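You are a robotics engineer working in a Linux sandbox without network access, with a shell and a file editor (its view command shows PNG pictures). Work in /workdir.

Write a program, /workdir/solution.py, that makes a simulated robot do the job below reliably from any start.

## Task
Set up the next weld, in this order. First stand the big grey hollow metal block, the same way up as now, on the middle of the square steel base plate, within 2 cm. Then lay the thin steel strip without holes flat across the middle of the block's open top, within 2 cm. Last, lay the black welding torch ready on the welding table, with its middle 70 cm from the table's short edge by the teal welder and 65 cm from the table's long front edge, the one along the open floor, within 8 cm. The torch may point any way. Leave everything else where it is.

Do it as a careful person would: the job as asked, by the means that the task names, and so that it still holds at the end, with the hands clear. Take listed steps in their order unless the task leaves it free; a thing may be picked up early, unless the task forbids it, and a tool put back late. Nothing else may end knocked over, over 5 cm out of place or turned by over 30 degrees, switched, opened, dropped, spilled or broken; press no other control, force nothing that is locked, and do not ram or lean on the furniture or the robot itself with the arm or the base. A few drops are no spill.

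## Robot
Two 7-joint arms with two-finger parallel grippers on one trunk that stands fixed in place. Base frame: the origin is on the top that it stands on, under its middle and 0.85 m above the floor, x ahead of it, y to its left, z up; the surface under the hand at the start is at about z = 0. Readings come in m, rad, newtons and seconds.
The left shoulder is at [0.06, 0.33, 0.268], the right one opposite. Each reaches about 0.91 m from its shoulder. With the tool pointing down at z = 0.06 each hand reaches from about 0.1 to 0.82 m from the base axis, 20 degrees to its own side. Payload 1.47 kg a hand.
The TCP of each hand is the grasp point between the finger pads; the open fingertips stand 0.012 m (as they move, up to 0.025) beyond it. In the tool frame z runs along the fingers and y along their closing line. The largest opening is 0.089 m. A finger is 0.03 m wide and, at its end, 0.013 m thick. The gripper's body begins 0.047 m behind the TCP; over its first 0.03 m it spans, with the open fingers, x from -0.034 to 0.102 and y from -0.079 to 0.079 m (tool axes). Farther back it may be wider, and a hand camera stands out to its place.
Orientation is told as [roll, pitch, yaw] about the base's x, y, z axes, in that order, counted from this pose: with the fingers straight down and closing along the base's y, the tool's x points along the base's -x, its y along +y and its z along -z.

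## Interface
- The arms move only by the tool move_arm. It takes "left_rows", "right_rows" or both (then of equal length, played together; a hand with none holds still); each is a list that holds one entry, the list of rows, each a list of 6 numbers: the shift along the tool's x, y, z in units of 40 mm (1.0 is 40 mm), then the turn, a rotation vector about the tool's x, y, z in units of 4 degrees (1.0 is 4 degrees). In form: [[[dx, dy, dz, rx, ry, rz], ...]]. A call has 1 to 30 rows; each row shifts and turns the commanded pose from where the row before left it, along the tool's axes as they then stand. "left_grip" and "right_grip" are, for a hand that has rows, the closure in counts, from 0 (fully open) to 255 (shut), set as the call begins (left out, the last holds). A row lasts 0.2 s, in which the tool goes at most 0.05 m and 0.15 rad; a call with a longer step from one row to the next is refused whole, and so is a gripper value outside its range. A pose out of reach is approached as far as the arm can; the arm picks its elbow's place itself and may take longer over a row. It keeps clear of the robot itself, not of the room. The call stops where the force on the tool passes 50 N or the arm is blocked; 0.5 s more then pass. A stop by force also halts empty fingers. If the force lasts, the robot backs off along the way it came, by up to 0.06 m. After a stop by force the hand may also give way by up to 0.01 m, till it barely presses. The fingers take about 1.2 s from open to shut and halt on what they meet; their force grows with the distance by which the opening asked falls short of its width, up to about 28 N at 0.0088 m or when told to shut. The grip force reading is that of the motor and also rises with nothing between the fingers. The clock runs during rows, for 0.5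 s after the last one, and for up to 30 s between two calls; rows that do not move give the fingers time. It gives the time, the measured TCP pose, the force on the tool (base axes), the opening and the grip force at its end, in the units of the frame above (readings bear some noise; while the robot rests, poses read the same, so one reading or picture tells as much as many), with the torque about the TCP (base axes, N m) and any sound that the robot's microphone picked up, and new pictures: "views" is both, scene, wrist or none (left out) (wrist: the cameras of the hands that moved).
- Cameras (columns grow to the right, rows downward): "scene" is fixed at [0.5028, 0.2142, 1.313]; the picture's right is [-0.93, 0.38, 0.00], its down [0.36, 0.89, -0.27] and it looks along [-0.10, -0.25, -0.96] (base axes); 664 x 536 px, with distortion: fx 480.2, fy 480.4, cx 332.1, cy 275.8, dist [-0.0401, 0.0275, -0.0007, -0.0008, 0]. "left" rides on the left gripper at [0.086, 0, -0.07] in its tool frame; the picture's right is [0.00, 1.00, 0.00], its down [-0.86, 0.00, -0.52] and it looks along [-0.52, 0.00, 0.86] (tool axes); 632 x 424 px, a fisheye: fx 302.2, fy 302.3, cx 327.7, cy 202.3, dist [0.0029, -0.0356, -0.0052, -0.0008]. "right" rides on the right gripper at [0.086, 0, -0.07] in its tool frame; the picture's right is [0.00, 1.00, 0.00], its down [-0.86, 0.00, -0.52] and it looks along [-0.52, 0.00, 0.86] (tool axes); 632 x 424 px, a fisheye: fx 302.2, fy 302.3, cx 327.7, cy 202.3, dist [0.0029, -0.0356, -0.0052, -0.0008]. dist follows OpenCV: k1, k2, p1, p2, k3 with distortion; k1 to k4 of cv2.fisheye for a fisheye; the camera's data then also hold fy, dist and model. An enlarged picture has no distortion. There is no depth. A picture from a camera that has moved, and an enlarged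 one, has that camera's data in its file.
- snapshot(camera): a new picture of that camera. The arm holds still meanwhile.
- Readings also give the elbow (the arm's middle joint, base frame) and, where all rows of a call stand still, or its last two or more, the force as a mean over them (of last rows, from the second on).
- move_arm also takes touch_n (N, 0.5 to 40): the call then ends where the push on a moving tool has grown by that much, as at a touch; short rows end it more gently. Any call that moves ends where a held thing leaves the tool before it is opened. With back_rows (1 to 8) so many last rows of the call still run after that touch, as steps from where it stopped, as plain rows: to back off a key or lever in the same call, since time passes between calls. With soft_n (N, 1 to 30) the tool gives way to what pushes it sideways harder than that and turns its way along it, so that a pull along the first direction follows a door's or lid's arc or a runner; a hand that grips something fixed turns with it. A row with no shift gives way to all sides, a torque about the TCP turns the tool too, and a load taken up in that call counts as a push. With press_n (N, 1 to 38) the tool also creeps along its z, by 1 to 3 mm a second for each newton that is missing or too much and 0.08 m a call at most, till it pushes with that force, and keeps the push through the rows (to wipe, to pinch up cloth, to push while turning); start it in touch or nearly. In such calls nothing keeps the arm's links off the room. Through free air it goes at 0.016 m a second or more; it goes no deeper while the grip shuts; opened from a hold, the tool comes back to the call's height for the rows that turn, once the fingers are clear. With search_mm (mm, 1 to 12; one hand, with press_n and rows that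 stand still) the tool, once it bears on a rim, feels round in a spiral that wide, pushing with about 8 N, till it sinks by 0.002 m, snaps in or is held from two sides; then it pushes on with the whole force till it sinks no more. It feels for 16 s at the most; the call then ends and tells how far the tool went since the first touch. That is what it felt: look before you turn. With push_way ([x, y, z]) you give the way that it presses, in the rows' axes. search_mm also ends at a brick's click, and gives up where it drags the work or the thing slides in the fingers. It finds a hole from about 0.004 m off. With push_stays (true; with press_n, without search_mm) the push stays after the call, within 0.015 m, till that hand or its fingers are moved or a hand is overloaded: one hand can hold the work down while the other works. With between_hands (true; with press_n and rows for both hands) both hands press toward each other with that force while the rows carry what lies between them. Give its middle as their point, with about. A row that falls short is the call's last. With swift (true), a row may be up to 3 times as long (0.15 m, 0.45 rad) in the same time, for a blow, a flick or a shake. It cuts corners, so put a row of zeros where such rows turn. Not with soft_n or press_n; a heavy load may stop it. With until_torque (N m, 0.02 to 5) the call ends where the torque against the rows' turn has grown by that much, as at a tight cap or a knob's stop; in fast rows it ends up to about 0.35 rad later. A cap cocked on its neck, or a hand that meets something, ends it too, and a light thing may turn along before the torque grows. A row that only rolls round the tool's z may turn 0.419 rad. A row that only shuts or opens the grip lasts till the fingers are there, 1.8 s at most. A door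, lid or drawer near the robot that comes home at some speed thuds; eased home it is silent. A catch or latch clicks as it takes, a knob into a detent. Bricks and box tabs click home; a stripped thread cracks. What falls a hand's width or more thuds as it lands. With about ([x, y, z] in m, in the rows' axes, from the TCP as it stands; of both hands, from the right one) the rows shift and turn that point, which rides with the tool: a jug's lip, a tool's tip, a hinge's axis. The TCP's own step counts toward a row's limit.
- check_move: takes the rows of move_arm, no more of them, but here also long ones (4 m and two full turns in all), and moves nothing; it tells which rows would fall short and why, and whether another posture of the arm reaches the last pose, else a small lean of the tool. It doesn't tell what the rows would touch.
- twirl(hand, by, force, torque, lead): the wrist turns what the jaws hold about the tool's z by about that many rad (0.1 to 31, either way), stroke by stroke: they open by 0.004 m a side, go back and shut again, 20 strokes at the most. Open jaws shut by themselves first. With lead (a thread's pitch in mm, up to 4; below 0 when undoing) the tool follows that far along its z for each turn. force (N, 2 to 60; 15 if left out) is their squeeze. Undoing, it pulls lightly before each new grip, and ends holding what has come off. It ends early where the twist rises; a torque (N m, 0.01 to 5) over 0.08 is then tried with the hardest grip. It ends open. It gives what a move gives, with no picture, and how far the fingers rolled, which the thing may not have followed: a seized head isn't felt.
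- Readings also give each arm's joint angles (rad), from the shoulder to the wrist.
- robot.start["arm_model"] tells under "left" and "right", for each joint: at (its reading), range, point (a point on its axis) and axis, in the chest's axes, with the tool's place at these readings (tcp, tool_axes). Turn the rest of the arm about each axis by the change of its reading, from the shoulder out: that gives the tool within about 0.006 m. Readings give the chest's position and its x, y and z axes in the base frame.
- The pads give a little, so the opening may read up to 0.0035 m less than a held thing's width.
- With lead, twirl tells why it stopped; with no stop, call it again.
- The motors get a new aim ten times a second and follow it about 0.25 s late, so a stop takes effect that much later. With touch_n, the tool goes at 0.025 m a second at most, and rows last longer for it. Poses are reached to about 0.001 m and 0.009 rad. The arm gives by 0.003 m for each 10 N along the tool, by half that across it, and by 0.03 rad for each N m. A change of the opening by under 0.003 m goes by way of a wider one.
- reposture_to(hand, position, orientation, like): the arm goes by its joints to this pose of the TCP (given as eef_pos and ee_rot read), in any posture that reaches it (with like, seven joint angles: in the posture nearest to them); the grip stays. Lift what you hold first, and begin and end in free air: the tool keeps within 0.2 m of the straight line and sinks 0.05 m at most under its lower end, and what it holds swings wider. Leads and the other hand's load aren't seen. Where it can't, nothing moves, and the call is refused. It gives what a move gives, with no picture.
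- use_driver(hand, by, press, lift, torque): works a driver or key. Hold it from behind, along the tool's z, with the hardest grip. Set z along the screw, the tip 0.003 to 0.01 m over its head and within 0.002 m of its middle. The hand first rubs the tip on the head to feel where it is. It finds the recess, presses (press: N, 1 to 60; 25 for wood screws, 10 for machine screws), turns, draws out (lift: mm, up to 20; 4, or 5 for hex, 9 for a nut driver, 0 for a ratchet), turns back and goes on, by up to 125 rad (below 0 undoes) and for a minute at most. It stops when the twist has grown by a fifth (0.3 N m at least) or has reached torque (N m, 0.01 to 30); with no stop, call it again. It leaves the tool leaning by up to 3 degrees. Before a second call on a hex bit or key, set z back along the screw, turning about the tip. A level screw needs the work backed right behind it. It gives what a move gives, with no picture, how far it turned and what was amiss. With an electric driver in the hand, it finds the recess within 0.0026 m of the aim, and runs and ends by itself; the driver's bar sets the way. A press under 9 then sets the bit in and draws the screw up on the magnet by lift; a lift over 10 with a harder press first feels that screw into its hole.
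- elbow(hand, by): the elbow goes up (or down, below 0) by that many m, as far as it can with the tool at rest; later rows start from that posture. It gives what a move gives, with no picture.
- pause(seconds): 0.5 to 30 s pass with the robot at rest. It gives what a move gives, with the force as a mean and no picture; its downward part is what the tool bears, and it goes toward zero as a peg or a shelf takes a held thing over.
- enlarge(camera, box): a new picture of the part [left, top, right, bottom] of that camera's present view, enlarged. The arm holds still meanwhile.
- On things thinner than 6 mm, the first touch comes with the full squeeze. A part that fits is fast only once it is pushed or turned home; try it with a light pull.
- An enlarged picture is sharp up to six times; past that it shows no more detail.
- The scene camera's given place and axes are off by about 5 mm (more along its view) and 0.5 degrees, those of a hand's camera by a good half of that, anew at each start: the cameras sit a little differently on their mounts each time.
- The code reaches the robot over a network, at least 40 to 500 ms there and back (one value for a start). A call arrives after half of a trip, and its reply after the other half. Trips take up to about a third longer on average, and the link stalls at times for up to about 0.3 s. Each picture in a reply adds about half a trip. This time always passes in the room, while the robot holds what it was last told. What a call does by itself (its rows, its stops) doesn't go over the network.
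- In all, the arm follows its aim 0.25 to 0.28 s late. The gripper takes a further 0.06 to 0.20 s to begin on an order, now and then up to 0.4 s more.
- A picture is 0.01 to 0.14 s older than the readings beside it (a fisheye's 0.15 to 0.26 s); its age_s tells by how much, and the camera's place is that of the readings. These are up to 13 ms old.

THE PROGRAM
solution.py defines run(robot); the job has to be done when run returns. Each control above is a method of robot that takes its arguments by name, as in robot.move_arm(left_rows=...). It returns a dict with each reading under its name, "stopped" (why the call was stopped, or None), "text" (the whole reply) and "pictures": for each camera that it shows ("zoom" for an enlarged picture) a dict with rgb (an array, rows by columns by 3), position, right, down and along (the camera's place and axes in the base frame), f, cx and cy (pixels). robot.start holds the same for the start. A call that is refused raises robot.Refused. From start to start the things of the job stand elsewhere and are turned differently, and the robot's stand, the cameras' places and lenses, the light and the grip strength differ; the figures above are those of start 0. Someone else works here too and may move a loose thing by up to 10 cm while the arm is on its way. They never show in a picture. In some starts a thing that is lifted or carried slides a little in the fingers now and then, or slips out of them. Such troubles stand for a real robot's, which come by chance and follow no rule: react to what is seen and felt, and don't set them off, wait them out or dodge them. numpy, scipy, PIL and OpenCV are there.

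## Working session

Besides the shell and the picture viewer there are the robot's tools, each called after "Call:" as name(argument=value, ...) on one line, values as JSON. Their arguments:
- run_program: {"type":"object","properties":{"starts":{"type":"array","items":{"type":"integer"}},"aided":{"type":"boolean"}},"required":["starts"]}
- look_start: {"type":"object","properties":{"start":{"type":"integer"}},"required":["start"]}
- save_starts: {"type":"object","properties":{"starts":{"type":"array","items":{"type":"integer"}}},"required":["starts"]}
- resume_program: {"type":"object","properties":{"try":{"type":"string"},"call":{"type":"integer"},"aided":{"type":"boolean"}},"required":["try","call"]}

Start 0 reads:
t: 0.0
left_eef_pos: [0.4642, 0.2404, 0.239]
left_ee_rot: [0.0, 0.0, 0.0]
left_contact_force: [-0.2, -0.4, -0.5]
left_torque: [-0.03, -0.01, 0.02]
left_gripper_width: 0.089
left_grasp_force: 0.1
left_joint angles: [1.417, -0.435, -1.061, 2.197, -0.407, 1.197, -2.588]
left_elbow: [0.0893, 0.4345, 0.5471]
right_eef_pos: [0.3515, -0.1726, 0.3248]
right_ee_rot: [0.0, 0.0, 0.0]
right_contact_force: [-0.1, -0.1, 0.3]
right_torque: [0.0, 0.04, 0.0]
right_gripper_width: 0.0891
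right_grasp_force: 0.1
right_joint angles: [1.058, -0.564, -0.422, 2.227, -0.223, 1.44, -2.417]
right_elbow: [0.0224, -0.4405, 0.5392]
chest position: [0.0001, 0.0, 0.2682]
chest axes: [[1.0, -0.0002, 0.0], [0.0002, 1.0, 0.0], [0.0, 0.0, 1.0]]
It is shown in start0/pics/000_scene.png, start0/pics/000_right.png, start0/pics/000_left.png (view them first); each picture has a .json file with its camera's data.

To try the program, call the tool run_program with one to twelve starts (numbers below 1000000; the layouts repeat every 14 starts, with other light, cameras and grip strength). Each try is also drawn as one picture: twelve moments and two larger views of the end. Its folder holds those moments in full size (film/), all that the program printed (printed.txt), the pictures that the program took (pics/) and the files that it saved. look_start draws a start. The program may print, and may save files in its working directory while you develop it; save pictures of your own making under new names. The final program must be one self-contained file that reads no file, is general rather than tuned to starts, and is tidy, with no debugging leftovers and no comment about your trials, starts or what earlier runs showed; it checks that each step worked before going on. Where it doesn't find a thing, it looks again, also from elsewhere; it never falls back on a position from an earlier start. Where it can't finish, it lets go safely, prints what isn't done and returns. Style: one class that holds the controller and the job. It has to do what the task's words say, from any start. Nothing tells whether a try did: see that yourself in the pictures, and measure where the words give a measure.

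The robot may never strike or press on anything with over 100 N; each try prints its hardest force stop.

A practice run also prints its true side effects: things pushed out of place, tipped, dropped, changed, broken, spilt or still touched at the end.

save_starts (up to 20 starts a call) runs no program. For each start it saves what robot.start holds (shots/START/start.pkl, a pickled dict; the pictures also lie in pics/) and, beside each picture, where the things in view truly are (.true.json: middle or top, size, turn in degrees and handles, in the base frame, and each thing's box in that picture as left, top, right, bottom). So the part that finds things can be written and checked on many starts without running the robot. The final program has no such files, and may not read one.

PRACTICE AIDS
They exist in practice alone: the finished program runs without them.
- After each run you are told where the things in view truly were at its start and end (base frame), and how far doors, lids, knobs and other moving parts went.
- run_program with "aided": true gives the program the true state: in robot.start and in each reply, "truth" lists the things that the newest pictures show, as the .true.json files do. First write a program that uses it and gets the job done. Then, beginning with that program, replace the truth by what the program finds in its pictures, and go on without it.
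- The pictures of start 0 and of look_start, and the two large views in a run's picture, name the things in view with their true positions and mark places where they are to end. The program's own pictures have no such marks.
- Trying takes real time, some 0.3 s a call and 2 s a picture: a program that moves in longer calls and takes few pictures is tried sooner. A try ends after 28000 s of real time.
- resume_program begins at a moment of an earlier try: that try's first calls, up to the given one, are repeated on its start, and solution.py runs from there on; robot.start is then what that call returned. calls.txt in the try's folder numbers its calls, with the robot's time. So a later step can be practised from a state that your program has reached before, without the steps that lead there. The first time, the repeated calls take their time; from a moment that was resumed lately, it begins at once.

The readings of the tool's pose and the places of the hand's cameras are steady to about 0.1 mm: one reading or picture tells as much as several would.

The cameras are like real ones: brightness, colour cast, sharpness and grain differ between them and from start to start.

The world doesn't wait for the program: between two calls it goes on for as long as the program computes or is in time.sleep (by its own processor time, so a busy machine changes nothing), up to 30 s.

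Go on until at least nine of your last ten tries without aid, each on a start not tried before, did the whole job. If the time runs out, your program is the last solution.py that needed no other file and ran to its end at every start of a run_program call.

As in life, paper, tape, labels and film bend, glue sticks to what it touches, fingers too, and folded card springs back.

```bash
cd /workdir; ls -laR . | head -50; cat start0/pics/*.json; nproc; free -g; python -V; pip list 2>/dev/null
```

```text
.:
total 16
drwxr-xr-x  4 agent agent 4096 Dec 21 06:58 .
drwxr-xr-x 22 root  root  4096 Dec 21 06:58 ..
drwxr-xr-x  2 agent agent 4096 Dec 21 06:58 pics
drwxr-xr-x  3 agent agent 4096 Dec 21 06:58 start0

./pics:
total 8
drwxr-xr-x 2 agent agent 4096 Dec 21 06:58 .
drwxr-xr-x 4 agent agent 4096 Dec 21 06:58 ..

./start0:
total 12
drwxr-xr-x 3 agent agent 4096 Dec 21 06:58 .
drwxr-xr-x 4 agent agent 4096 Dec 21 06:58 ..
drwxr-xr-x 2 agent agent 4096 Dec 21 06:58 pics

./start0/pics:
total 1216
drwxr-xr-x 2 agent agent   4096 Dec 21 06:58 .
drwxr-xr-x 3 agent agent   4096 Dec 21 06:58 ..
-rw-r--r-- 1 agent agent    273 Jan  1  1970 000_left.json
-rw-r--r-- 1 agent agent 345263 Jan  1  1970 000_left.png
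-rw-r--r-- 1 agent agent    274 Jan  1  1970 000_right.json
-rw-r--r-- 1 agent agent 369229 Jan  1  1970 000_right.png
-rw-r--r-- 1 agent agent    277 Jan  1  1970 000_scene.json
-rw-r--r-- 1 agent agent 502770 Jan  1  1970 000_scene.png
{"position": [0.3783, 0.2412, 0.3092], "right": [-0.0009, 1.0, 0.0005], "down": [0.8561, 0.0004, 0.5168], "along": [0.5168, 0.0009, -0.8561], "f": 302.2, "cx": 327.7, "cy": 202.3, "fy": 302.3, "dist": [0.0029, -0.0356, -0.0052, -0.0008], "model": "fisheye", "age_s": 0.186}{"position": [0.2655, -0.1726, 0.3959], "right": [-0.0002, 1.0, 0.0003], "down": [0.8564, 0.0001, 0.5163], "along": [0.5163, 0.0003, -0.8564], "f": 302.2, "cx": 327.7, "cy": 202.3, "fy": 302.3, "dist": [0.0029, -0.0356, -0.0052, -0.0008], "model": "fisheye", "age_s": 0.198}{"position": [0.5028, 0.2142, 1.313], "right": [-0.9268, 0.3757, 0.0], "down": [0.3619, 0.8928, -0.2683], "along": [-0.1008, -0.2486, -0.9633], "f": 480.2, "cx": 332.1, "cy": 275.8, "fy": 480.4, "dist": [-0.0401, 0.0275, -0.0007, -0.0008, 0], "model": "radial", "age_s": 0.026}2
               total        used        free      shared  buff/cache   available
Mem:               3           0           3           0           0           3
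Swap:              0           0           0
Python 3.13.15
```

View /workdir/start0/pics/000_scene.png

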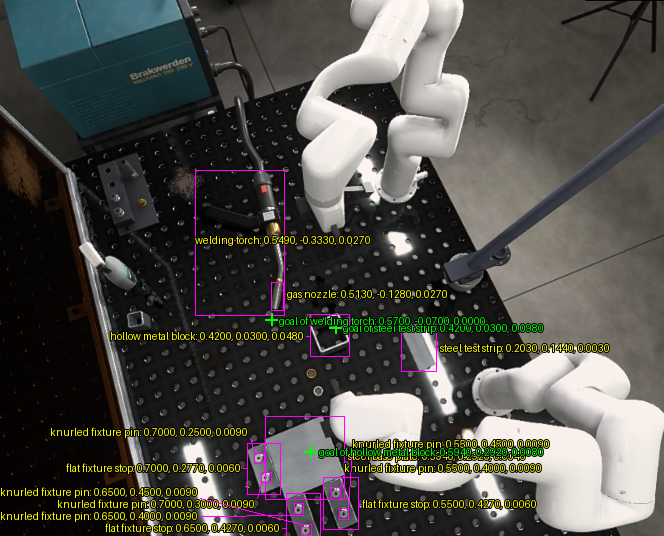

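View /workdir/start0/pics/000_right.png

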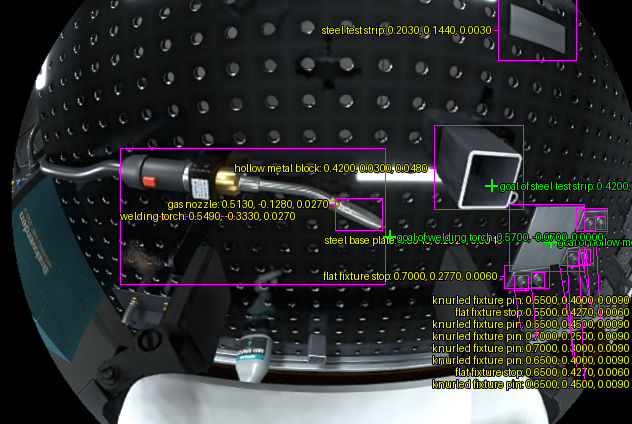

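View /workdir/start0/pics/000_left.png

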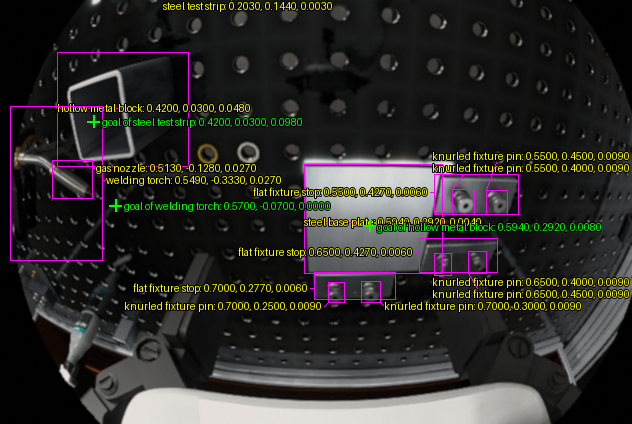

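Call:
save_starts(starts=[0,1,2,3,4,5,6,7,8,9,10,11,12,13])

```text
shots/0: start.pkl, pics/000_scene.true.json, pics/000_right.true.json, pics/000_left.true.json
shots/1: start.pkl, pics/000_scene.true.json, pics/000_right.true.json, pics/000_left.true.json
shots/2: start.pkl, pics/000_scene.true.json, pics/000_right.true.json, pics/000_left.true.json
shots/3: start.pkl, pics/000_scene.true.json, pics/000_right.true.json, pics/000_left.true.json
shots/4: start.pkl, pics/000_scene.true.json, pics/000_right.true.json, pics/000_left.true.json
shots/5: start.pkl, pics/000_scene.true.json, pics/000_right.true.json, pics/000_left.true.json
shots/6: start.pkl, pics/000_scene.true.json, pics/000_right.true.json, pics/000_left.true.json
shots/7: start.pkl, pics/000_scene.true.json, pics/000_right.true.json, pics/000_left.true.json
shots/8: start.pkl, pics/000_scene.true.json, pics/000_right.true.json, pics/000_left.true.json
shots/9: start.pkl, pics/000_scene.true.json, pics/000_right.true.json, pics/000_left.true.json
shots/10: start.pkl, pics/000_scene.true.json, pics/000_right.true.json, pics/000_left.true.json
shots/11: start.pkl, pics/000_scene.true.json, pics/000_right.true.json, pics/000_left.true.json
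shots/12: start.pkl, pics/000_scene.true.json, pics/000_right.true.json, pics/000_left.true.json
shots/13: start.pkl, pics/000_scene.true.json, pics/000_right.true.json, pics/000_left.true.json
```

```bash
cd /workdir; ls -R shots | head -40; cat shots/0/pics/*scene*.true.json; python -c "
import numpy,scipy,cv2,PIL;print(numpy.__version__,scipy.__version__,cv2.__version__,PIL.__version__)"; python -c "import matplotlib"; python -c "import sklearn";python -c "import torch"
```

```text
shots:
0
1
10
11
12
13
2
3
4
5
6
7
8
9

shots/0:
pics
start.pkl

shots/0/pics:
000_left.json
000_left.png
000_left.true.json
000_right.json
000_right.png
000_right.true.json
000_scene.json
000_scene.png
000_scene.true.json

shots/1:
pics
start.pkl

shots/1/pics:
000_left.json
000_left.png
000_left.true.json
000_right.json
{"time_s": 0.0, "things": [{"name": "hollow metal block", "centre": [0.42, 0.03, 0.048], "size": [0.08, 0.08, 0.096], "yaw": -90.0, "tilt": 0, "foot_top_z": [0.0, 0.097], "box": [310, 314, 349, 356]}, {"name": "base plate top", "top": [0.594, 0.292, 0.008], "size": [0.14, 0.14], "yaw": -90.0}, {"name": "steel test strip", "centre": [0.203, 0.144, 0.003], "size": [0.12, 0.05, 0.006], "yaw": -90.0, "tilt": 0, "foot_top_z": [0.0, 0.006], "box": [401, 324, 436, 371]}, {"name": "welding torch", "centre": [0.549, -0.333, 0.027], "size": [0.289, 0.054, 0.422], "yaw": -30.0, "tilt": 90, "foot_top_z": [0.0, 0.054], "box": [195, 170, 284, 315]}, {"name": "welding table tool side", "top": [0.57, -0.39, 0.0], "size": [0.72, 0.74], "yaw": -90.0}, {"name": "steel base plate", "centre": [0.594, 0.292, 0.004], "size": [0.157, 0.16, 0.008], "yaw": -90.0, "tilt": 0, "foot_top_z": [0.0, 0.008], "box": [265, 416, 344, 499]}, {"name": "knurled fixture pin", "centre": [0.55, 0.4, 0.009], "size":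 [0.023, 0.023, 0.048], "yaw": -19.0, "tilt": 0, "foot_top_z": [-0.015, 0.033], "box": [331, 487, 340, 499]}, {"name": "flat fixture stop", "centre": [0.55, 0.427, 0.006], "size": [0.112, 0.05, 0.012], "yaw": -90.0, "tilt": 0, "foot_top_z": [0.0, 0.012], "box": [323, 477, 358, 529]}, {"name": "knurled fixture pin", "centre": [0.55, 0.45, 0.009], "size": [0.023, 0.023, 0.048], "yaw": -90.0, "tilt": 0, "foot_top_z": [-0.015, 0.033], "box": [339, 508, 348, 519]}, {"name": "knurled fixture pin", "centre": [0.7, 0.25, 0.009], "size": [0.023, 0.023, 0.048], "yaw": 55.0, "tilt": 0, "foot_top_z": [-0.015, 0.033], "box": [254, 453, 264, 463]}, {"name": "knurled fixture pin", "centre": [0.7, 0.3, 0.009], "size": [0.023, 0.023, 0.048], "yaw": -16.0, "tilt": 0, "foot_top_z": [-0.015, 0.033], "box": [261, 472, 271, 482]}, {"name": "knurled fixture pin", "centre": [0.65, 0.4, 0.009], "size": [0.023, 0.023, 0.048], "yaw": 18.0, "tilt": 0, "foot_top_z": [-0.015, 0.033], "box": [294, 503, 303, 515]}, {"name": "flat fixture stop", "centre": [0.7, 0.277, 0.006], "size": [0.112, 0.05, 0.012], "yaw": -90.0, "tilt": 0, "foot_top_z": [0.0, 0.012], "box": [247, 443, 280, 494]}, {"name": "gas nozzle", "centre": [0.513, -0.128, 0.027], "size": [0.022, 0.022, 0.074], "yaw": -30.0, "tilt": 90, "foot_top_z": [0.016, 0.038], "box": [271, 282, 283, 310]}, {"name": "flat fixture stop", "centre": [0.65, 0.427, 0.006], "size": [0.112, 0.05, 0.012], "yaw": -90.0, "tilt": 0, "foot_top_z": [0.0, 0.012], "box": [286, 493, 320, 546]}, {"name": "knurled fixture pin", "centre": [0.65, 0.45, 0.009], "size": [0.023, 0.023, 0.048], "yaw": -53.0, "tilt": 0, "foot_top_z": [-0.015, 0.033], "box": [301, 524, 311, 535]}]}2.3.5 1.16.1 4.12.0 12.3.0Traceback (most recent call last):
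  File "<string>", line 1, in <module>
    import matplotlib
ModuleNotFoundError: No module named 'matplotlib'
Traceback (most recent call last):
  File "<string>", line 1, in <module>
    import sklearn
ModuleNotFoundError: No module named 'sklearn'
Traceback (most recent call last):
  File "<string>", line 1, in <module>
    import torch
ModuleNotFoundError: No module named 'torch'
```

```bash
cd /workdir; mkdir -p dev v; cat > dev/a.py <<'E'
import pickle,json,numpy as np,cv2
np.set_printoptions(precision=4,suppress=True,linewidth=200)
d=pickle.load(open('shots/0/start.pkl','rb'))
for k,v in d.items():
    if k=='pictures':
        for c,p in v.items(): print(c,{a:(b.shape if a=='rgb' else b) for a,b in p.items()})
    else: print(k,v)
for s in range(14):
    d=pickle.load(open(f'shots/{s}/start.pkl','rb'))
    print('---',s,d['left_eef_pos'],d['left_ee_rot'],d['right_eef_pos'],d['right_ee_rot'],d['pictures']['scene']['position'],d['pictures']['scene']['along'],d['pictures']['scene']['f'],d['pictures']['scene']['rgb'].shape)
    seen={}
    for c in ['scene','left','right']:
        for t in json.load(open(f'shots/{s}/pics/000_{c}.true.json'))['things']:
            if 'pin' in t['name']: continue
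            seen.setdefault((t['name'],str(t.get('centre',t.get('top')))),[t,[]])[1].append(c[0])
    for k,(t,c) in sorted(seen.items()): print('  ',k,t['size'],t['yaw'],t.get('tilt'),''.join(c))
E
python dev/a.py
```

```text
stopped None
text t: 0.0
left_eef_pos: [0.4642, 0.2404, 0.239]
left_ee_rot: [0.0, 0.0, 0.0]
left_contact_force: [-0.2, -0.4, -0.5]
left_torque: [-0.03, -0.01, 0.02]
left_gripper_width: 0.089
left_grasp_force: 0.1
left_joint angles: [1.417, -0.435, -1.061, 2.197, -0.407, 1.197, -2.588]
left_elbow: [0.0893, 0.4345, 0.5471]
right_eef_pos: [0.3515, -0.1726, 0.3248]
right_ee_rot: [0.0, 0.0, 0.0]
right_contact_force: [-0.1, -0.1, 0.3]
right_torque: [0.0, 0.04, 0.0]
right_gripper_width: 0.0891
right_grasp_force: 0.1
right_joint angles: [1.058, -0.564, -0.422, 2.227, -0.223, 1.44, -2.417]
right_elbow: [0.0224, -0.4405, 0.5392]
chest position: [0.0001, 0.0, 0.2682]
chest axes: [[1.0, -0.0002, 0.0], [0.0002, 1.0, 0.0], [0.0, 0.0, 1.0]]
t 0.0
left_eef_pos [0.4642, 0.2404, 0.239]
left_ee_rot [0.0, 0.0, 0.0]
left_contact_force [-0.2, -0.4, -0.5]
left_torque [-0.03, -0.01, 0.02]
left_gripper_width 0.089
left_grasp_force 0.1
left_joint angles [1.417, -0.435, -1.061, 2.197, -0.407, 1.197, -2.588]
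left_elbow [0.0893, 0.4345, 0.5471]
right_eef_pos [0.3515, -0.1726, 0.3248]
right_ee_rot [0.0, 0.0, 0.0]
right_contact_force [-0.1, -0.1, 0.3]
right_torque [0.0, 0.04, 0.0]
right_gripper_width 0.0891
right_grasp_force 0.1
right_joint angles [1.058, -0.564, -0.422, 2.227, -0.223, 1.44, -2.417]
right_elbow [0.0224, -0.4405, 0.5392]
chest position [0.0001, 0.0, 0.2682]
chest axes [[1.0, -0.0002, 0.0], [0.0002, 1.0, 0.0], [0.0, 0.0, 1.0]]
scene {'position': array([0.5028, 0.2142, 1.313 ]), 'right': array([-0.9268,  0.3757,  0.    ]), 'down': array([ 0.3619,  0.8928, -0.2683]), 'along': array([-0.1008, -0.2486, -0.9633]), 'f': 480.2, 'cx': 332.1, 'cy': 275.8, 'fy': 480.4, 'dist': array([-0.0401,  0.0275, -0.0007, -0.0008,  0.    ]), 'model': 'radial', 'age_s': 0.026, 'rgb': (536, 664, 3)}
right {'position': array([ 0.2655, -0.1726,  0.3959]), 'right': array([-0.0002,  1.    ,  0.0003]), 'down': array([0.8564, 0.0001, 0.5163]), 'along': array([ 0.5163,  0.0003, -0.8564]), 'f': 302.2, 'cx': 327.7, 'cy': 202.3, 'fy': 302.3, 'dist': array([ 0.0029, -0.0356, -0.0052, -0.0008]), 'model': 'fisheye', 'age_s': 0.198, 'rgb': (424, 632, 3)}
left {'position': array([0.3783, 0.2412, 0.3092]), 'right': array([-0.0009,  1.    ,  0.0005]), 'down': array([0.8561, 0.0004, 0.5168]), 'along': array([ 0.5168,  0.0009, -0.8561]), 'f': 302.2, 'cx': 327.7, 'cy': 202.3, 'fy': 302.3, 'dist': array([ 0.0029, -0.0356, -0.0052, -0.0008]), 'model': 'fisheye', 'age_s': 0.186, 'rgb': (424, 632, 3)}
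arm_model {'left': {'at': [1.41633, -0.43441, -1.06064, 2.19685, -0.40579, 1.19677, -2.58763], 'range': [[-3.05433, 3.05433], [-2.02458, 2.05949], [-3.05433, 3.05433], [-0.05236, 3.15905], [-3.05433, 3.05433], [-1.65806, 3.10669], [-3.05433, 3.05433]], 'point': [[0.06, 0.33, 0.0], [0.06, 0.33, 0.0], [0.041, 0.4518, 0.2658], [0.0899, 0.4359, 0.2766], [0.3993, 0.2805, 0.2179], [0.3993, 0.2805, 0.2179], [0.464, 0.2406, 0.121]], 'axis': [[0.0, 0.0, -1.0], [0.9881, 0.1538, 0.0], [0.0647, -0.4158, -0.9071], [0.3609, 0.8573, -0.3672], [-0.7919, 0.4896, 0.365], [0.5261, 0.8505, 0.0004], [-0.0005, -0.0001, 1.0]], 'slides': [False, False, False, False, False, False, False], 'tcp': [0.464, 0.2406, -0.0288], 'tool_axes': [[-1.0, 0.0, -0.0005], [0.0, 1.0, 0.0001], [0.0005, 0.0001, -1.0]]}, 'right': {'at': [1.05802, -0.56392, -0.42185, 2.22756, -0.2227, 1.44059, -2.41641], 'range': [[-3.05433, 3.05433], [-2.02458, 2.05949], [-3.05433, 3.05433], [-0.05236, 3.15905], [-3.05433, 3.05433], [-1.65806, 3.10669], [-3.05433, 3.05433]], 'point': [[0.06, -0.33, 0.0], [0.06, -0.33, 0.0], [-0.0168, -0.4665, 0.2477], [0.0218, -0.4417, 0.2733], [0.2947, -0.2229, 0.3038], [0.2947, -0.2229, 0.3038], [0.3516, -0.1725, 0.2068]], 'axis': [[0.0, 0.0, 1.0], [-0.8714, 0.4906, 0.0], [-0.2622, -0.4658, 0.8452], [-0.6252, 0.7492, 0.2189], [0.7423, 0.6574, -0.1298], [-0.663, 0.7486, -0.0001], [0.0, 0.0, -1.0]], 'slides': [False, False, False, False, False, False, False], 'tcp': [0.3516, -0.1725, 0.057], 'tool_axes': [[-1.0, 0.0003, 0.0], [0.0003, 1.0, 0.0], [0.0, 0.0, -1.0]]}}
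--- 0 [0.4642, 0.2404, 0.239] [0.0, 0.0, 0.0] [0.3515, -0.1726, 0.3248] [0.0, 0.0, 0.0] [0.5028 0.2142 1.313 ] [-0.1008 -0.2486 -0.9633] 480.2 (536, 664, 3)
   ('base plate top', '[0.594, 0.292, 0.008]') [0.14, 0.14] -90.0 None slr
   ('flat fixture stop', '[0.55, 0.427, 0.006]') [0.112, 0.05, 0.012] -90.0 0 slr
   ('flat fixture stop', '[0.65, 0.427, 0.006]') [0.112, 0.05, 0.012] -90.0 0 slr
   ('flat fixture stop', '[0.7, 0.277, 0.006]') [0.112, 0.05, 0.012] -90.0 0 slr
   ('gas nozzle', '[0.513, -0.128, 0.027]') [0.022, 0.022, 0.074] -30.0 90 slr
   ('hollow metal block', '[0.42, 0.03, 0.048]') [0.08, 0.08, 0.096] -90.0 0 slr
   ('steel base plate', '[0.594, 0.292, 0.004]') [0.157, 0.16, 0.008] -90.0 0 slr
   ('steel test strip', '[0.203, 0.144, 0.003]') [0.12, 0.05, 0.006] -90.0 0 slr
   ('welding table tool side', '[0.57, -0.39, 0.0]') [0.72, 0.74] -90.0 None slr
   ('welding torch', '[0.549, -0.333, 0.027]') [0.289, 0.054, 0.422] -30.0 90 slr
--- 1 [0.4135, 0.2856, 0.2837] [0.0, 0.0, 0.0] [0.4866, -0.0913, 0.3213] [0.0, 0.0, 0.0] [ 0.1197 -0.1908  1.2888] [ 0.2604  0.0664 -0.9632] 519.5 (536, 664, 3)
   ('base plate top', '[0.544, 0.342, 0.008]') [0.14, 0.14] -90.0 None slr
   ('flat fixture stop', '[0.5, 0.477, 0.006]') [0.112, 0.05, 0.012] -90.0 0 slr
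   ('flat fixture stop', '[0.6, 0.477, 0.006]') [0.112, 0.05, 0.012] -90.0 0 slr
   ('flat fixture stop', '[0.65, 0.327, 0.006]') [0.112, 0.05, 0.012] -90.0 0 slr
   ('gas nozzle', '[0.463, -0.078, 0.027]') [0.022, 0.022, 0.074] -30.0 90 slr
   ('hollow metal block', '[0.37, 0.08, 0.048]') [0.08, 0.08, 0.096] -90.0 0 slr
   ('steel base plate', '[0.544, 0.342, 0.004]') [0.157, 0.16, 0.008] -90.0 0 slr
   ('steel test strip', '[0.29, 0.35, 0.003]') [0.12, 0.05, 0.006] -90.0 0 slr
   ('welding table tool side', '[0.52, -0.34, 0.0]') [0.72, 0.74] -90.0 None slr
   ('welding torch', '[0.499, -0.283, 0.027]') [0.289, 0.054, 0.422] -30.0 90 slr
--- 2 [0.3566, 0.1616, 0.3285] [0.0, 0.0, 0.0] [0.4279, -0.1763, 0.2604] [0.0, 0.0, 0.0] [ 0.801  -0.2343  1.3294] [-0.2076  0.0983 -0.9733] 385.4 (536, 664, 3)
   ('base plate top', '[0.594, 0.292, 0.008]') [0.14, 0.14] -90.0 None slr
   ('gas nozzle', '[0.513, -0.128, 0.027]') [0.022, 0.022, 0.074] -30.0 90 slr
   ('hollow metal block', '[0.42, 0.03, 0.048]') [0.08, 0.08, 0.096] -90.0 0 slr
   ('steel base plate', '[0.594, 0.292, 0.004]') [0.157, 0.16, 0.008] -90.0 0 slr
   ('steel test strip', '[0.215, 0.105, 0.003]') [0.12, 0.05, 0.006] -90.0 0 slrTraceback (most recent call last):
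  File "/workdir/dev/a.py", line 16, in <module>
    for k,(t,c) in sorted(seen.items()): print('  ',k,t['size'],t['yaw'],t.get('tilt'),''.join(c))
                                                      ~^^^^^^^^
KeyError: 'size'
```

```bash
cd /workdir; cat > dev/a.py <<'E'
import pickle,json,numpy as np,cv2
np.set_printoptions(precision=4,suppress=True,linewidth=200)
for s in range(14):
    d=pickle.load(open(f'shots/{s}/start.pkl','rb'))
    print('---',s,d['left_eef_pos'],d['left_ee_rot'],d['right_eef_pos'],d['right_ee_rot'],d['pictures']['scene']['position'],d['pictures']['scene']['along'],d['pictures']['scene']['f'],d['pictures']['scene']['rgb'].shape, d['pictures']['left']['f'],d['pictures']['left']['rgb'].shape)
    seen={}
    for c in ['scene','left','right']:
        for t in json.load(open(f'shots/{s}/pics/000_{c}.true.json'))['things']:
            if 'pin' in t['name'] or 'top' in t['name'].split() or 'nozzle' in t['name']: continue
            seen.setdefault((t['name'],str(t.get('centre',t.get('top')))),[t,[]])[1].append(c[0])
    for k,(t,c) in sorted(seen.items()): print('  ',k,t.get('size',t),t.get('yaw'),t.get('tilt'),''.join(c))
ims=[cv2.imread(f'shots/{s}/pics/000_scene.png') for s in range(14)]
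for s,im in enumerate(ims): cv2.putText(im,str(s),(5,25),0,1,(0,255,255),2)
ims+= [ims[0]*0]*2
for k in range(4):
    a=ims[4*k:4*k+4]
    cv2.imwrite(f'v/sc{k}.png',np.vstack([np.hstack(a[:2]),np.hstack(a[2:])]))
E
python dev/a.py
```

```text
--- 0 [0.4642, 0.2404, 0.239] [0.0, 0.0, 0.0] [0.3515, -0.1726, 0.3248] [0.0, 0.0, 0.0] [0.5028 0.2142 1.313 ] [-0.1008 -0.2486 -0.9633] 480.2 (536, 664, 3) 302.2 (424, 632, 3)
   ('flat fixture stop', '[0.55, 0.427, 0.006]') [0.112, 0.05, 0.012] -90.0 0 slr
   ('flat fixture stop', '[0.65, 0.427, 0.006]') [0.112, 0.05, 0.012] -90.0 0 slr
   ('flat fixture stop', '[0.7, 0.277, 0.006]') [0.112, 0.05, 0.012] -90.0 0 slr
   ('hollow metal block', '[0.42, 0.03, 0.048]') [0.08, 0.08, 0.096] -90.0 0 slr
   ('steel base plate', '[0.594, 0.292, 0.004]') [0.157, 0.16, 0.008] -90.0 0 slr
   ('steel test strip', '[0.203, 0.144, 0.003]') [0.12, 0.05, 0.006] -90.0 0 slr
   ('welding table tool side', '[0.57, -0.39, 0.0]') [0.72, 0.74] -90.0 None slr
   ('welding torch', '[0.549, -0.333, 0.027]') [0.289, 0.054, 0.422] -30.0 90 slr
--- 1 [0.4135, 0.2856, 0.2837] [0.0, 0.0, 0.0] [0.4866, -0.0913, 0.3213] [0.0, 0.0, 0.0] [ 0.1197 -0.1908  1.2888] [ 0.2604  0.0664 -0.9632] 519.5 (536, 664, 3) 302.2 (424, 632, 3)
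   ('flat fixture stop', '[0.5, 0.477, 0.006]') [0.112, 0.05, 0.012] -90.0 0 slr
   ('flat fixture stop', '[0.6, 0.477, 0.006]') [0.112, 0.05, 0.012] -90.0 0 slr
   ('flat fixture stop', '[0.65, 0.327, 0.006]') [0.112, 0.05, 0.012] -90.0 0 slr
   ('hollow metal block', '[0.37, 0.08, 0.048]') [0.08, 0.08, 0.096] -90.0 0 slr
   ('steel base plate', '[0.544, 0.342, 0.004]') [0.157, 0.16, 0.008] -90.0 0 slr
   ('steel test strip', '[0.29, 0.35, 0.003]') [0.12, 0.05, 0.006] -90.0 0 slr
   ('welding table tool side', '[0.52, -0.34, 0.0]') [0.72, 0.74] -90.0 None slr
   ('welding torch', '[0.499, -0.283, 0.027]') [0.289, 0.054, 0.422] -30.0 90 slr
--- 2 [0.3566, 0.1616, 0.3285] [0.0, 0.0, 0.0] [0.4279, -0.1763, 0.2604] [0.0, 0.0, 0.0] [ 0.801  -0.2343  1.3294] [-0.2076  0.0983 -0.9733] 385.4 (536, 664, 3) 302.2 (424, 632, 3)
   ('hollow metal block', '[0.42, 0.03, 0.048]') [0.08, 0.08, 0.096] -90.0 0 slr
   ('steel base plate', '[0.594, 0.292, 0.004]') [0.157, 0.16, 0.008] -90.0 0 slr
   ('steel test strip', '[0.215, 0.105, 0.003]') [0.12, 0.05, 0.006] -90.0 0 slr
   ('torch trigger', '[0.439, -0.435, 0.053]') {'name': 'torch trigger', 'centre': [0.439, -0.435, 0.053], 'handles': [[0.439, -0.435, 0.057]], 'moves': 'slides', 'axis': [0.0, 0.0, -1.0], 'now': -0.0, 'shut_open': [0.0, 0.003], 'box': [227, 288, 233, 293]} None None slr
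   ('welding table tool side', '[0.57, -0.39, 0.0]') [0.72, 0.74] -90.0 None slr
   ('welding torch', '[0.549, -0.333, 0.027]') [0.289, 0.054, 0.422] -30.0 90 slr
--- 3 [0.4175, 0.1992, 0.2783] [0.0, 0.0, 0.0] [0.4355, -0.1568, 0.2666] [0.0, 0.0, 0.0] [ 0.8242 -0.1711  1.2906] [-0.2664  0.0588 -0.9621] 464.5 (536, 664, 3) 302.2 (424, 632, 3)
   ('flat fixture stop', '[0.5, 0.477, 0.006]') [0.112, 0.05, 0.012] -90.0 0 slr
   ('flat fixture stop', '[0.6, 0.477, 0.006]') [0.112, 0.05, 0.012] -90.0 0 slr
   ('flat fixture stop', '[0.65, 0.327, 0.006]') [0.112, 0.05, 0.012] -90.0 0 slr
   ('hollow metal block', '[0.37, 0.08, 0.048]') [0.08, 0.08, 0.096] -90.0 0 slr
   ('steel base plate', '[0.544, 0.342, 0.004]') [0.157, 0.16, 0.008] -90.0 0 slr
   ('steel test strip', '[0.26, 0.078, 0.003]') [0.12, 0.05, 0.006] -90.0 0 slr
   ('torch trigger', '[0.389, -0.385, 0.053]') {'name': 'torch trigger', 'centre': [0.389, -0.385, 0.053], 'handles': [[0.389, -0.385, 0.057]], 'moves': 'slides', 'axis': [0.0, 0.0, -1.0], 'now': -0.0, 'shut_open': [0.0, 0.003], 'box': [219, 262, 227, 268]} None None slr
   ('welding table tool side', '[0.52, -0.34, 0.0]') [0.72, 0.74] -90.0 None slr
   ('welding torch', '[0.499, -0.283, 0.027]') [0.289, 0.054, 0.422] -30.0 90 slr
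--- 4 [0.4064, 0.2219, 0.3308] [0.0, 0.0, 0.0] [0.3706, -0.1263, 0.3144] [0.0, 0.0, 0.0] [ 0.4761 -0.0631  1.3644] [-0.0764 -0.0455 -0.996 ] 450.8 (536, 664, 3) 302.2 (424, 632, 3)
   ('flat fixture stop', '[0.5, 0.477, 0.006]') [0.112, 0.05, 0.012] -90.0 0 slr
   ('flat fixture stop', '[0.65, 0.327, 0.006]') [0.112, 0.05, 0.012] -90.0 0 slr
   ('hollow metal block', '[0.37, 0.08, 0.048]') [0.08, 0.08, 0.096] -90.0 0 slr
   ('steel base plate', '[0.544, 0.342, 0.004]') [0.157, 0.16, 0.008] -90.0 0 slr
   ('steel test strip', '[0.206, 0.219, 0.003]') [0.12, 0.05, 0.006] -90.0 0 slr
   ('torch trigger', '[0.389, -0.385, 0.053]') {'name': 'torch trigger', 'centre': [0.389, -0.385, 0.053], 'handles': [[0.389, -0.385, 0.057]], 'moves': 'slides', 'axis': [0.0, 0.0, -1.0], 'now': -0.0, 'shut_open': [0.0, 0.003], 'box': [251, 233, 258, 240]} None None slr
   ('welding table tool side', '[0.52, -0.34, 0.0]') [0.72, 0.74] -90.0 None slr
   ('welding torch', '[0.499, -0.283, 0.027]') [0.289, 0.054, 0.422] -30.0 90 slr
--- 5 [0.4141, 0.2066, 0.2572] [0.0, 0.0, 0.0] [0.4263, -0.1804, 0.297] [0.0, 0.0, 0.0] [0.6668 0.193  1.2845] [-0.1539 -0.2003 -0.9676] 469.1 (536, 664, 3) 302.2 (424, 632, 3)
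   ('flat fixture stop', '[0.5, 0.427, 0.006]') [0.112, 0.05, 0.012] -90.0 0 slr
   ('flat fixture stop', '[0.6, 0.427, 0.006]') [0.112, 0.05, 0.012] -90.0 0 slr
   ('flat fixture stop', '[0.65, 0.277, 0.006]') [0.112, 0.05, 0.012] -90.0 0 slr
   ('hollow metal block', '[0.37, 0.03, 0.048]') [0.08, 0.08, 0.096] -90.0 0 slr
   ('steel base plate', '[0.544, 0.292, 0.004]') [0.157, 0.16, 0.008] -90.0 0 slr
   ('steel test strip', '[0.175, 0.139, 0.003]') [0.12, 0.05, 0.006] -90.0 0 slr
   ('torch trigger', '[0.389, -0.435, 0.053]') {'name': 'torch trigger', 'centre': [0.389, -0.435, 0.053], 'handles': [[0.389, -0.435, 0.057]], 'moves': 'slides', 'axis': [0.0, 0.0, -1.0], 'now': -0.0, 'shut_open': [0.0, 0.003], 'box': [271, 160, 278, 168]} None None slr
   ('welding table tool side', '[0.52, -0.39, 0.0]') [0.72, 0.74] -90.0 None slr
   ('welding torch', '[0.499, -0.333, 0.027]') [0.289, 0.054, 0.422] -30.0 90 slr
--- 6 [0.3463, 0.3073, 0.3402] [0.0, 0.0, 0.0] [0.3904, -0.0322, 0.2819] [0.0, 0.0, 0.0] [0.7269 0.0126 1.3074] [-0.1403 -0.1049 -0.9845] 535.6 (536, 664, 3) 302.2 (424, 632, 3)
   ('flat fixture stop', '[0.5, 0.527, 0.006]') [0.112, 0.05, 0.012] -90.0 0 slr
   ('hollow metal block', '[0.37, 0.13, 0.048]') [0.08, 0.08, 0.096] -90.0 0 slr
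   ('steel base plate', '[0.544, 0.392, 0.004]') [0.157, 0.16, 0.008] -90.0 0 slr
   ('steel test strip', '[0.288, 0.371, 0.003]') [0.12, 0.05, 0.006] -90.0 0 slr
   ('torch trigger', '[0.389, -0.335, 0.053]') {'name': 'torch trigger', 'centre': [0.389, -0.335, 0.053], 'handles': [[0.389, -0.335, 0.057]], 'moves': 'slides', 'axis': [0.0, 0.0, -1.0], 'now': -0.0, 'shut_open': [0.0, 0.003], 'box': [296, 174, 305, 183]} None None slr
   ('welding table tool side', '[0.52, -0.29, 0.0]') [0.72, 0.74] -90.0 None slr
   ('welding torch', '[0.499, -0.233, 0.027]') [0.289, 0.054, 0.422] -30.0 90 slr
--- 7 [0.377, 0.2685, 0.3117] [0.0, 0.0, 0.0] [0.3868, -0.0622, 0.3169] [0.0, 0.0, 0.0] [0.6809 0.1743 1.3272] [-0.0706 -0.1276 -0.9893] 564.6 (536, 664, 3) 302.2 (424, 632, 3)
   ('flat fixture stop', '[0.55, 0.528, 0.006]') [0.112, 0.05, 0.012] -90.0 0 slr
   ('hollow metal block', '[0.42, 0.13, 0.048]') [0.08, 0.08, 0.096] -90.0 0 slr
   ('steel base plate', '[0.594, 0.392, 0.004]') [0.157, 0.16, 0.008] -90.0 0 slr
   ('steel test strip', '[0.323, 0.451, 0.003]') [0.12, 0.05, 0.006] -90.0 0 slr
   ('torch trigger', '[0.439, -0.335, 0.053]') {'name': 'torch trigger', 'centre': [0.439, -0.335, 0.053], 'handles': [[0.439, -0.335, 0.057]], 'moves': 'slides', 'axis': [0.0, 0.0, -1.0], 'now': -0.0, 'shut_open': [0.0, 0.003], 'box': [315, 112, 323, 122]} None None slr
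   ('welding table tool side', '[0.57, -0.29, 0.0]') [0.72, 0.74] -90.0 None slr
   ('welding torch', '[0.549, -0.233, 0.027]') [0.289, 0.054, 0.422] -30.0 90 slr
--- 8 [0.3622, 0.1486, 0.3216] [0.0, 0.0, 0.0] [0.4339, -0.1611, 0.2986] [0.0, 0.0, 0.0] [ 0.5669 -0.0786  1.3611] [-0.1211 -0.0391 -0.9919] 456.9 (536, 664, 3) 302.2 (424, 632, 3)
   ('flat fixture stop', '[0.5, 0.427, 0.006]') [0.112, 0.05, 0.012] -90.0 0 slr
   ('flat fixture stop', '[0.65, 0.277, 0.006]') [0.112, 0.05, 0.012] -90.0 0 slr
   ('hollow metal block', '[0.37, 0.03, 0.048]') [0.08, 0.08, 0.096] -90.0 0 slr
   ('steel base plate', '[0.544, 0.292, 0.004]') [0.157, 0.16, 0.008] -90.0 0 slr
   ('steel test strip', '[0.178, 0.027, 0.003]') [0.12, 0.05, 0.006] -90.0 0 slr
   ('torch trigger', '[0.389, -0.435, 0.053]') {'name': 'torch trigger', 'centre': [0.389, -0.435, 0.053], 'handles': [[0.389, -0.435, 0.057]], 'moves': 'slides', 'axis': [0.0, 0.0, -1.0], 'now': -0.0, 'shut_open': [0.0, 0.003], 'box': [232, 237, 240, 243]} None None slr
   ('welding table tool side', '[0.52, -0.39, 0.0]') [0.72, 0.74] -90.0 None slr
   ('welding torch', '[0.499, -0.333, 0.027]') [0.289, 0.054, 0.422] -30.0 90 slr
--- 9 [0.3661, 0.2832, 0.3406] [0.0, 0.0, 0.0] [0.444, -0.131, 0.2758] [0.0, 0.0, 0.0] [0.5551 0.0822 1.3492] [ 0.015  -0.1293 -0.9915] 451.1 (536, 664, 3) 302.2 (424, 632, 3)
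   ('anti-spatter spray bottle trigger', '[0.835, -0.211, 0.18]') {'name': 'anti-spatter spray bottle trigger', 'centre': [0.835, -0.211, 0.18], 'handles': [[0.832, -0.205, 0.175]], 'moves': 'turns', 'axis': [-0.94, -0.34, 0.0], 'pivot': [0.836, -0.215, 0.203], 'now': -0.0, 'shut_open': [0.0, 20.0]} None None slr
   ('flat fixture stop', '[0.5, 0.528, 0.006]') [0.112, 0.05, 0.012] -90.0 0 slr
   ('flat fixture stop', '[0.65, 0.378, 0.006]') [0.112, 0.05, 0.012] -90.0 0 slr
   ('hollow metal block', '[0.37, 0.13, 0.048]') [0.08, 0.08, 0.096] -90.0 0 slr
   ('steel base plate', '[0.544, 0.392, 0.004]') [0.157, 0.16, 0.008] -90.0 0 slr
   ('steel test strip', '[0.2, 0.084, 0.003]') [0.12, 0.05, 0.006] -90.0 0 slr
   ('torch trigger', '[0.389, -0.335, 0.053]') {'name': 'torch trigger', 'centre': [0.389, -0.335, 0.053], 'handles': [[0.389, -0.335, 0.057]], 'moves': 'slides', 'axis': [0.0, 0.0, -1.0], 'now': -0.0, 'shut_open': [0.0, 0.003], 'box': [402, 199, 408, 206]} None None slr
   ('welding table tool side', '[0.52, -0.29, 0.0]') [0.72, 0.74] -90.0 None slr
   ('welding torch', '[0.499, -0.233, 0.027]') [0.289, 0.054, 0.422] -30.0 90 slr
--- 10 [0.402, 0.2293, 0.2909] [0.0, 0.0, 0.0] [0.4517, -0.1013, 0.2386] [0.0, 0.0, 0.0] [ 0.7932 -0.3164  1.2974] [-0.1786  0.1881 -0.9658] 354.2 (536, 664, 3) 302.2 (424, 632, 3)
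   ('anti-spatter spray bottle trigger', '[0.835, -0.261, 0.18]') {'name': 'anti-spatter spray bottle trigger', 'centre': [0.835, -0.261, 0.18], 'handles': [[0.832, -0.255, 0.175]], 'moves': 'turns', 'axis': [-0.94, -0.34, 0.0], 'pivot': [0.836, -0.265, 0.203], 'now': -0.0, 'shut_open': [0.0, 20.0]} None None slr
   ('flat fixture stop', '[0.5, 0.478, 0.006]') [0.112, 0.05, 0.012] -90.0 0 slr
   ('flat fixture stop', '[0.65, 0.328, 0.006]') [0.112, 0.05, 0.012] -90.0 0 slr
   ('hollow metal block', '[0.37, 0.08, 0.048]') [0.08, 0.08, 0.096] -90.0 0 slr
   ('steel base plate', '[0.544, 0.342, 0.004]') [0.157, 0.16, 0.008] -90.0 0 slr
   ('steel test strip', '[0.199, 0.331, 0.003]') [0.12, 0.05, 0.006] -90.0 0 slr
   ('torch trigger', '[0.389, -0.385, 0.053]') {'name': 'torch trigger', 'centre': [0.389, -0.385, 0.053], 'handles': [[0.389, -0.385, 0.057]], 'moves': 'slides', 'axis': [0.0, 0.0, -1.0], 'now': -0.0, 'shut_open': [0.0, 0.003], 'box': [234, 302, 241, 308]} None None slr
   ('welding table tool side', '[0.52, -0.34, 0.0]') [0.72, 0.74] -90.0 None slr
   ('welding torch', '[0.499, -0.283, 0.027]') [0.289, 0.054, 0.422] -30.0 90 slr
--- 11 [0.3904, 0.2488, 0.2841] [0.0, 0.0, 0.0] [0.3759, -0.1101, 0.3202] [0.0, 0.0, 0.0] [ 0.6742 -0.2705  1.3317] [-0.0909  0.1599 -0.9829] 347.1 (536, 664, 3) 302.2 (424, 632, 3)
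   ('flat fixture stop', '[0.5, 0.478, 0.006]') [0.112, 0.05, 0.012] -90.0 0 slr
   ('flat fixture stop', '[0.6, 0.478, 0.006]') [0.112, 0.05, 0.012] -90.0 0 slr
   ('flat fixture stop', '[0.65, 0.328, 0.006]') [0.112, 0.05, 0.012] -90.0 0 slr
   ('hollow metal block', '[0.37, 0.08, 0.048]') [0.08, 0.08, 0.096] -90.0 0 slr
   ('steel base plate', '[0.544, 0.342, 0.004]') [0.157, 0.16, 0.008] -90.0 0 slr
   ('steel test strip', '[0.224, 0.355, 0.003]') [0.12, 0.05, 0.006] -90.0 0 slr
   ('torch trigger', '[0.389, -0.385, 0.053]') {'name': 'torch trigger', 'centre': [0.389, -0.385, 0.053], 'handles': [[0.389, -0.385, 0.057]], 'moves': 'slides', 'axis': [0.0, 0.0, -1.0], 'now': -0.0, 'shut_open': [0.0, 0.003], 'box': [247, 327, 254, 334]} None None slr
   ('welding table tool side', '[0.52, -0.34, 0.0]') [0.72, 0.74] -90.0 None slr
   ('welding torch', '[0.499, -0.283, 0.027]') [0.289, 0.054, 0.422] -30.0 90 slr
--- 12 [0.3738, 0.2733, 0.3046] [0.0, 0.0, 0.0] [0.4493, -0.1108, 0.2783] [0.0, 0.0, 0.0] [ 0.8059 -0.1024  1.296 ] [-0.3003 -0.0447 -0.9528] 516.9 (536, 664, 3) 302.2 (424, 632, 3)
   ('anti-spatter spray bottle trigger', '[0.834, -0.261, 0.18]') {'name': 'anti-spatter spray bottle trigger', 'centre': [0.834, -0.261, 0.18], 'handles': [[0.832, -0.255, 0.175]], 'moves': 'turns', 'axis': [-0.94, -0.34, 0.0], 'pivot': [0.836, -0.265, 0.203], 'now': -0.0, 'shut_open': [0.0, 20.0]} None None slr
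   ('flat fixture stop', '[0.5, 0.477, 0.006]') [0.112, 0.05, 0.012] -90.0 0 slr
   ('flat fixture stop', '[0.65, 0.327, 0.006]') [0.112, 0.05, 0.012] -90.0 0 slr
   ('hollow metal block', '[0.37, 0.08, 0.048]') [0.08, 0.08, 0.096] -90.0 0 slr
   ('steel base plate', '[0.544, 0.342, 0.004]') [0.157, 0.16, 0.008] -90.0 0 slr
   ('steel test strip', '[0.259, 0.272, 0.003]') [0.12, 0.05, 0.006] -90.0 0 slr
   ('torch trigger', '[0.389, -0.385, 0.053]') {'name': 'torch trigger', 'centre': [0.389, -0.385, 0.053], 'handles': [[0.389, -0.385, 0.057]], 'moves': 'slides', 'axis': [0.0, 0.0, -1.0], 'now': -0.0, 'shut_open': [0.0, 0.003], 'box': [239, 249, 248, 256]} None None slr
   ('welding table tool side', '[0.52, -0.34, 0.0]') [0.72, 0.74] -90.0 None slr
   ('welding torch', '[0.499, -0.283, 0.027]') [0.289, 0.054, 0.422] -30.0 90 slr
--- 13 [0.433, 0.2711, 0.3142] [0.0, 0.0, 0.0] [0.4386, -0.1476, 0.2836] [0.0, 0.0, 0.0] [ 0.7787 -0.4906  1.2513] [-0.1943  0.2392 -0.9513] 375.7 (536, 664, 3) 302.2 (424, 632, 3)
   ('flat fixture stop', '[0.5, 0.477, 0.006]') [0.112, 0.05, 0.012] -90.0 0 slr
   ('flat fixture stop', '[0.6, 0.477, 0.006]') [0.112, 0.05, 0.012] -90.0 0 slr
   ('flat fixture stop', '[0.65, 0.327, 0.006]') [0.112, 0.05, 0.012] -90.0 0 slr
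   ('hollow metal block', '[0.37, 0.08, 0.048]') [0.08, 0.08, 0.096] -90.0 0 slr
   ('steel base plate', '[0.544, 0.342, 0.004]') [0.157, 0.16, 0.008] -90.0 0 slr
   ('steel test strip', '[0.256, 0.252, 0.003]') [0.12, 0.05, 0.006] -90.0 0 slr
   ('torch trigger', '[0.389, -0.385, 0.053]') {'name': 'torch trigger', 'centre': [0.389, -0.385, 0.053], 'handles': [[0.389, -0.385, 0.057]], 'moves': 'slides', 'axis': [0.0, 0.0, -1.0], 'now': -0.0, 'shut_open': [0.0, 0.003], 'box': [262, 292, 270, 298]} None None slr
   ('welding table tool side', '[0.52, -0.34, 0.0]') [0.72, 0.74] -90.0 None slr
   ('welding torch', '[0.499, -0.283, 0.027]') [0.289, 0.054, 0.422] -30.0 90 slr
```

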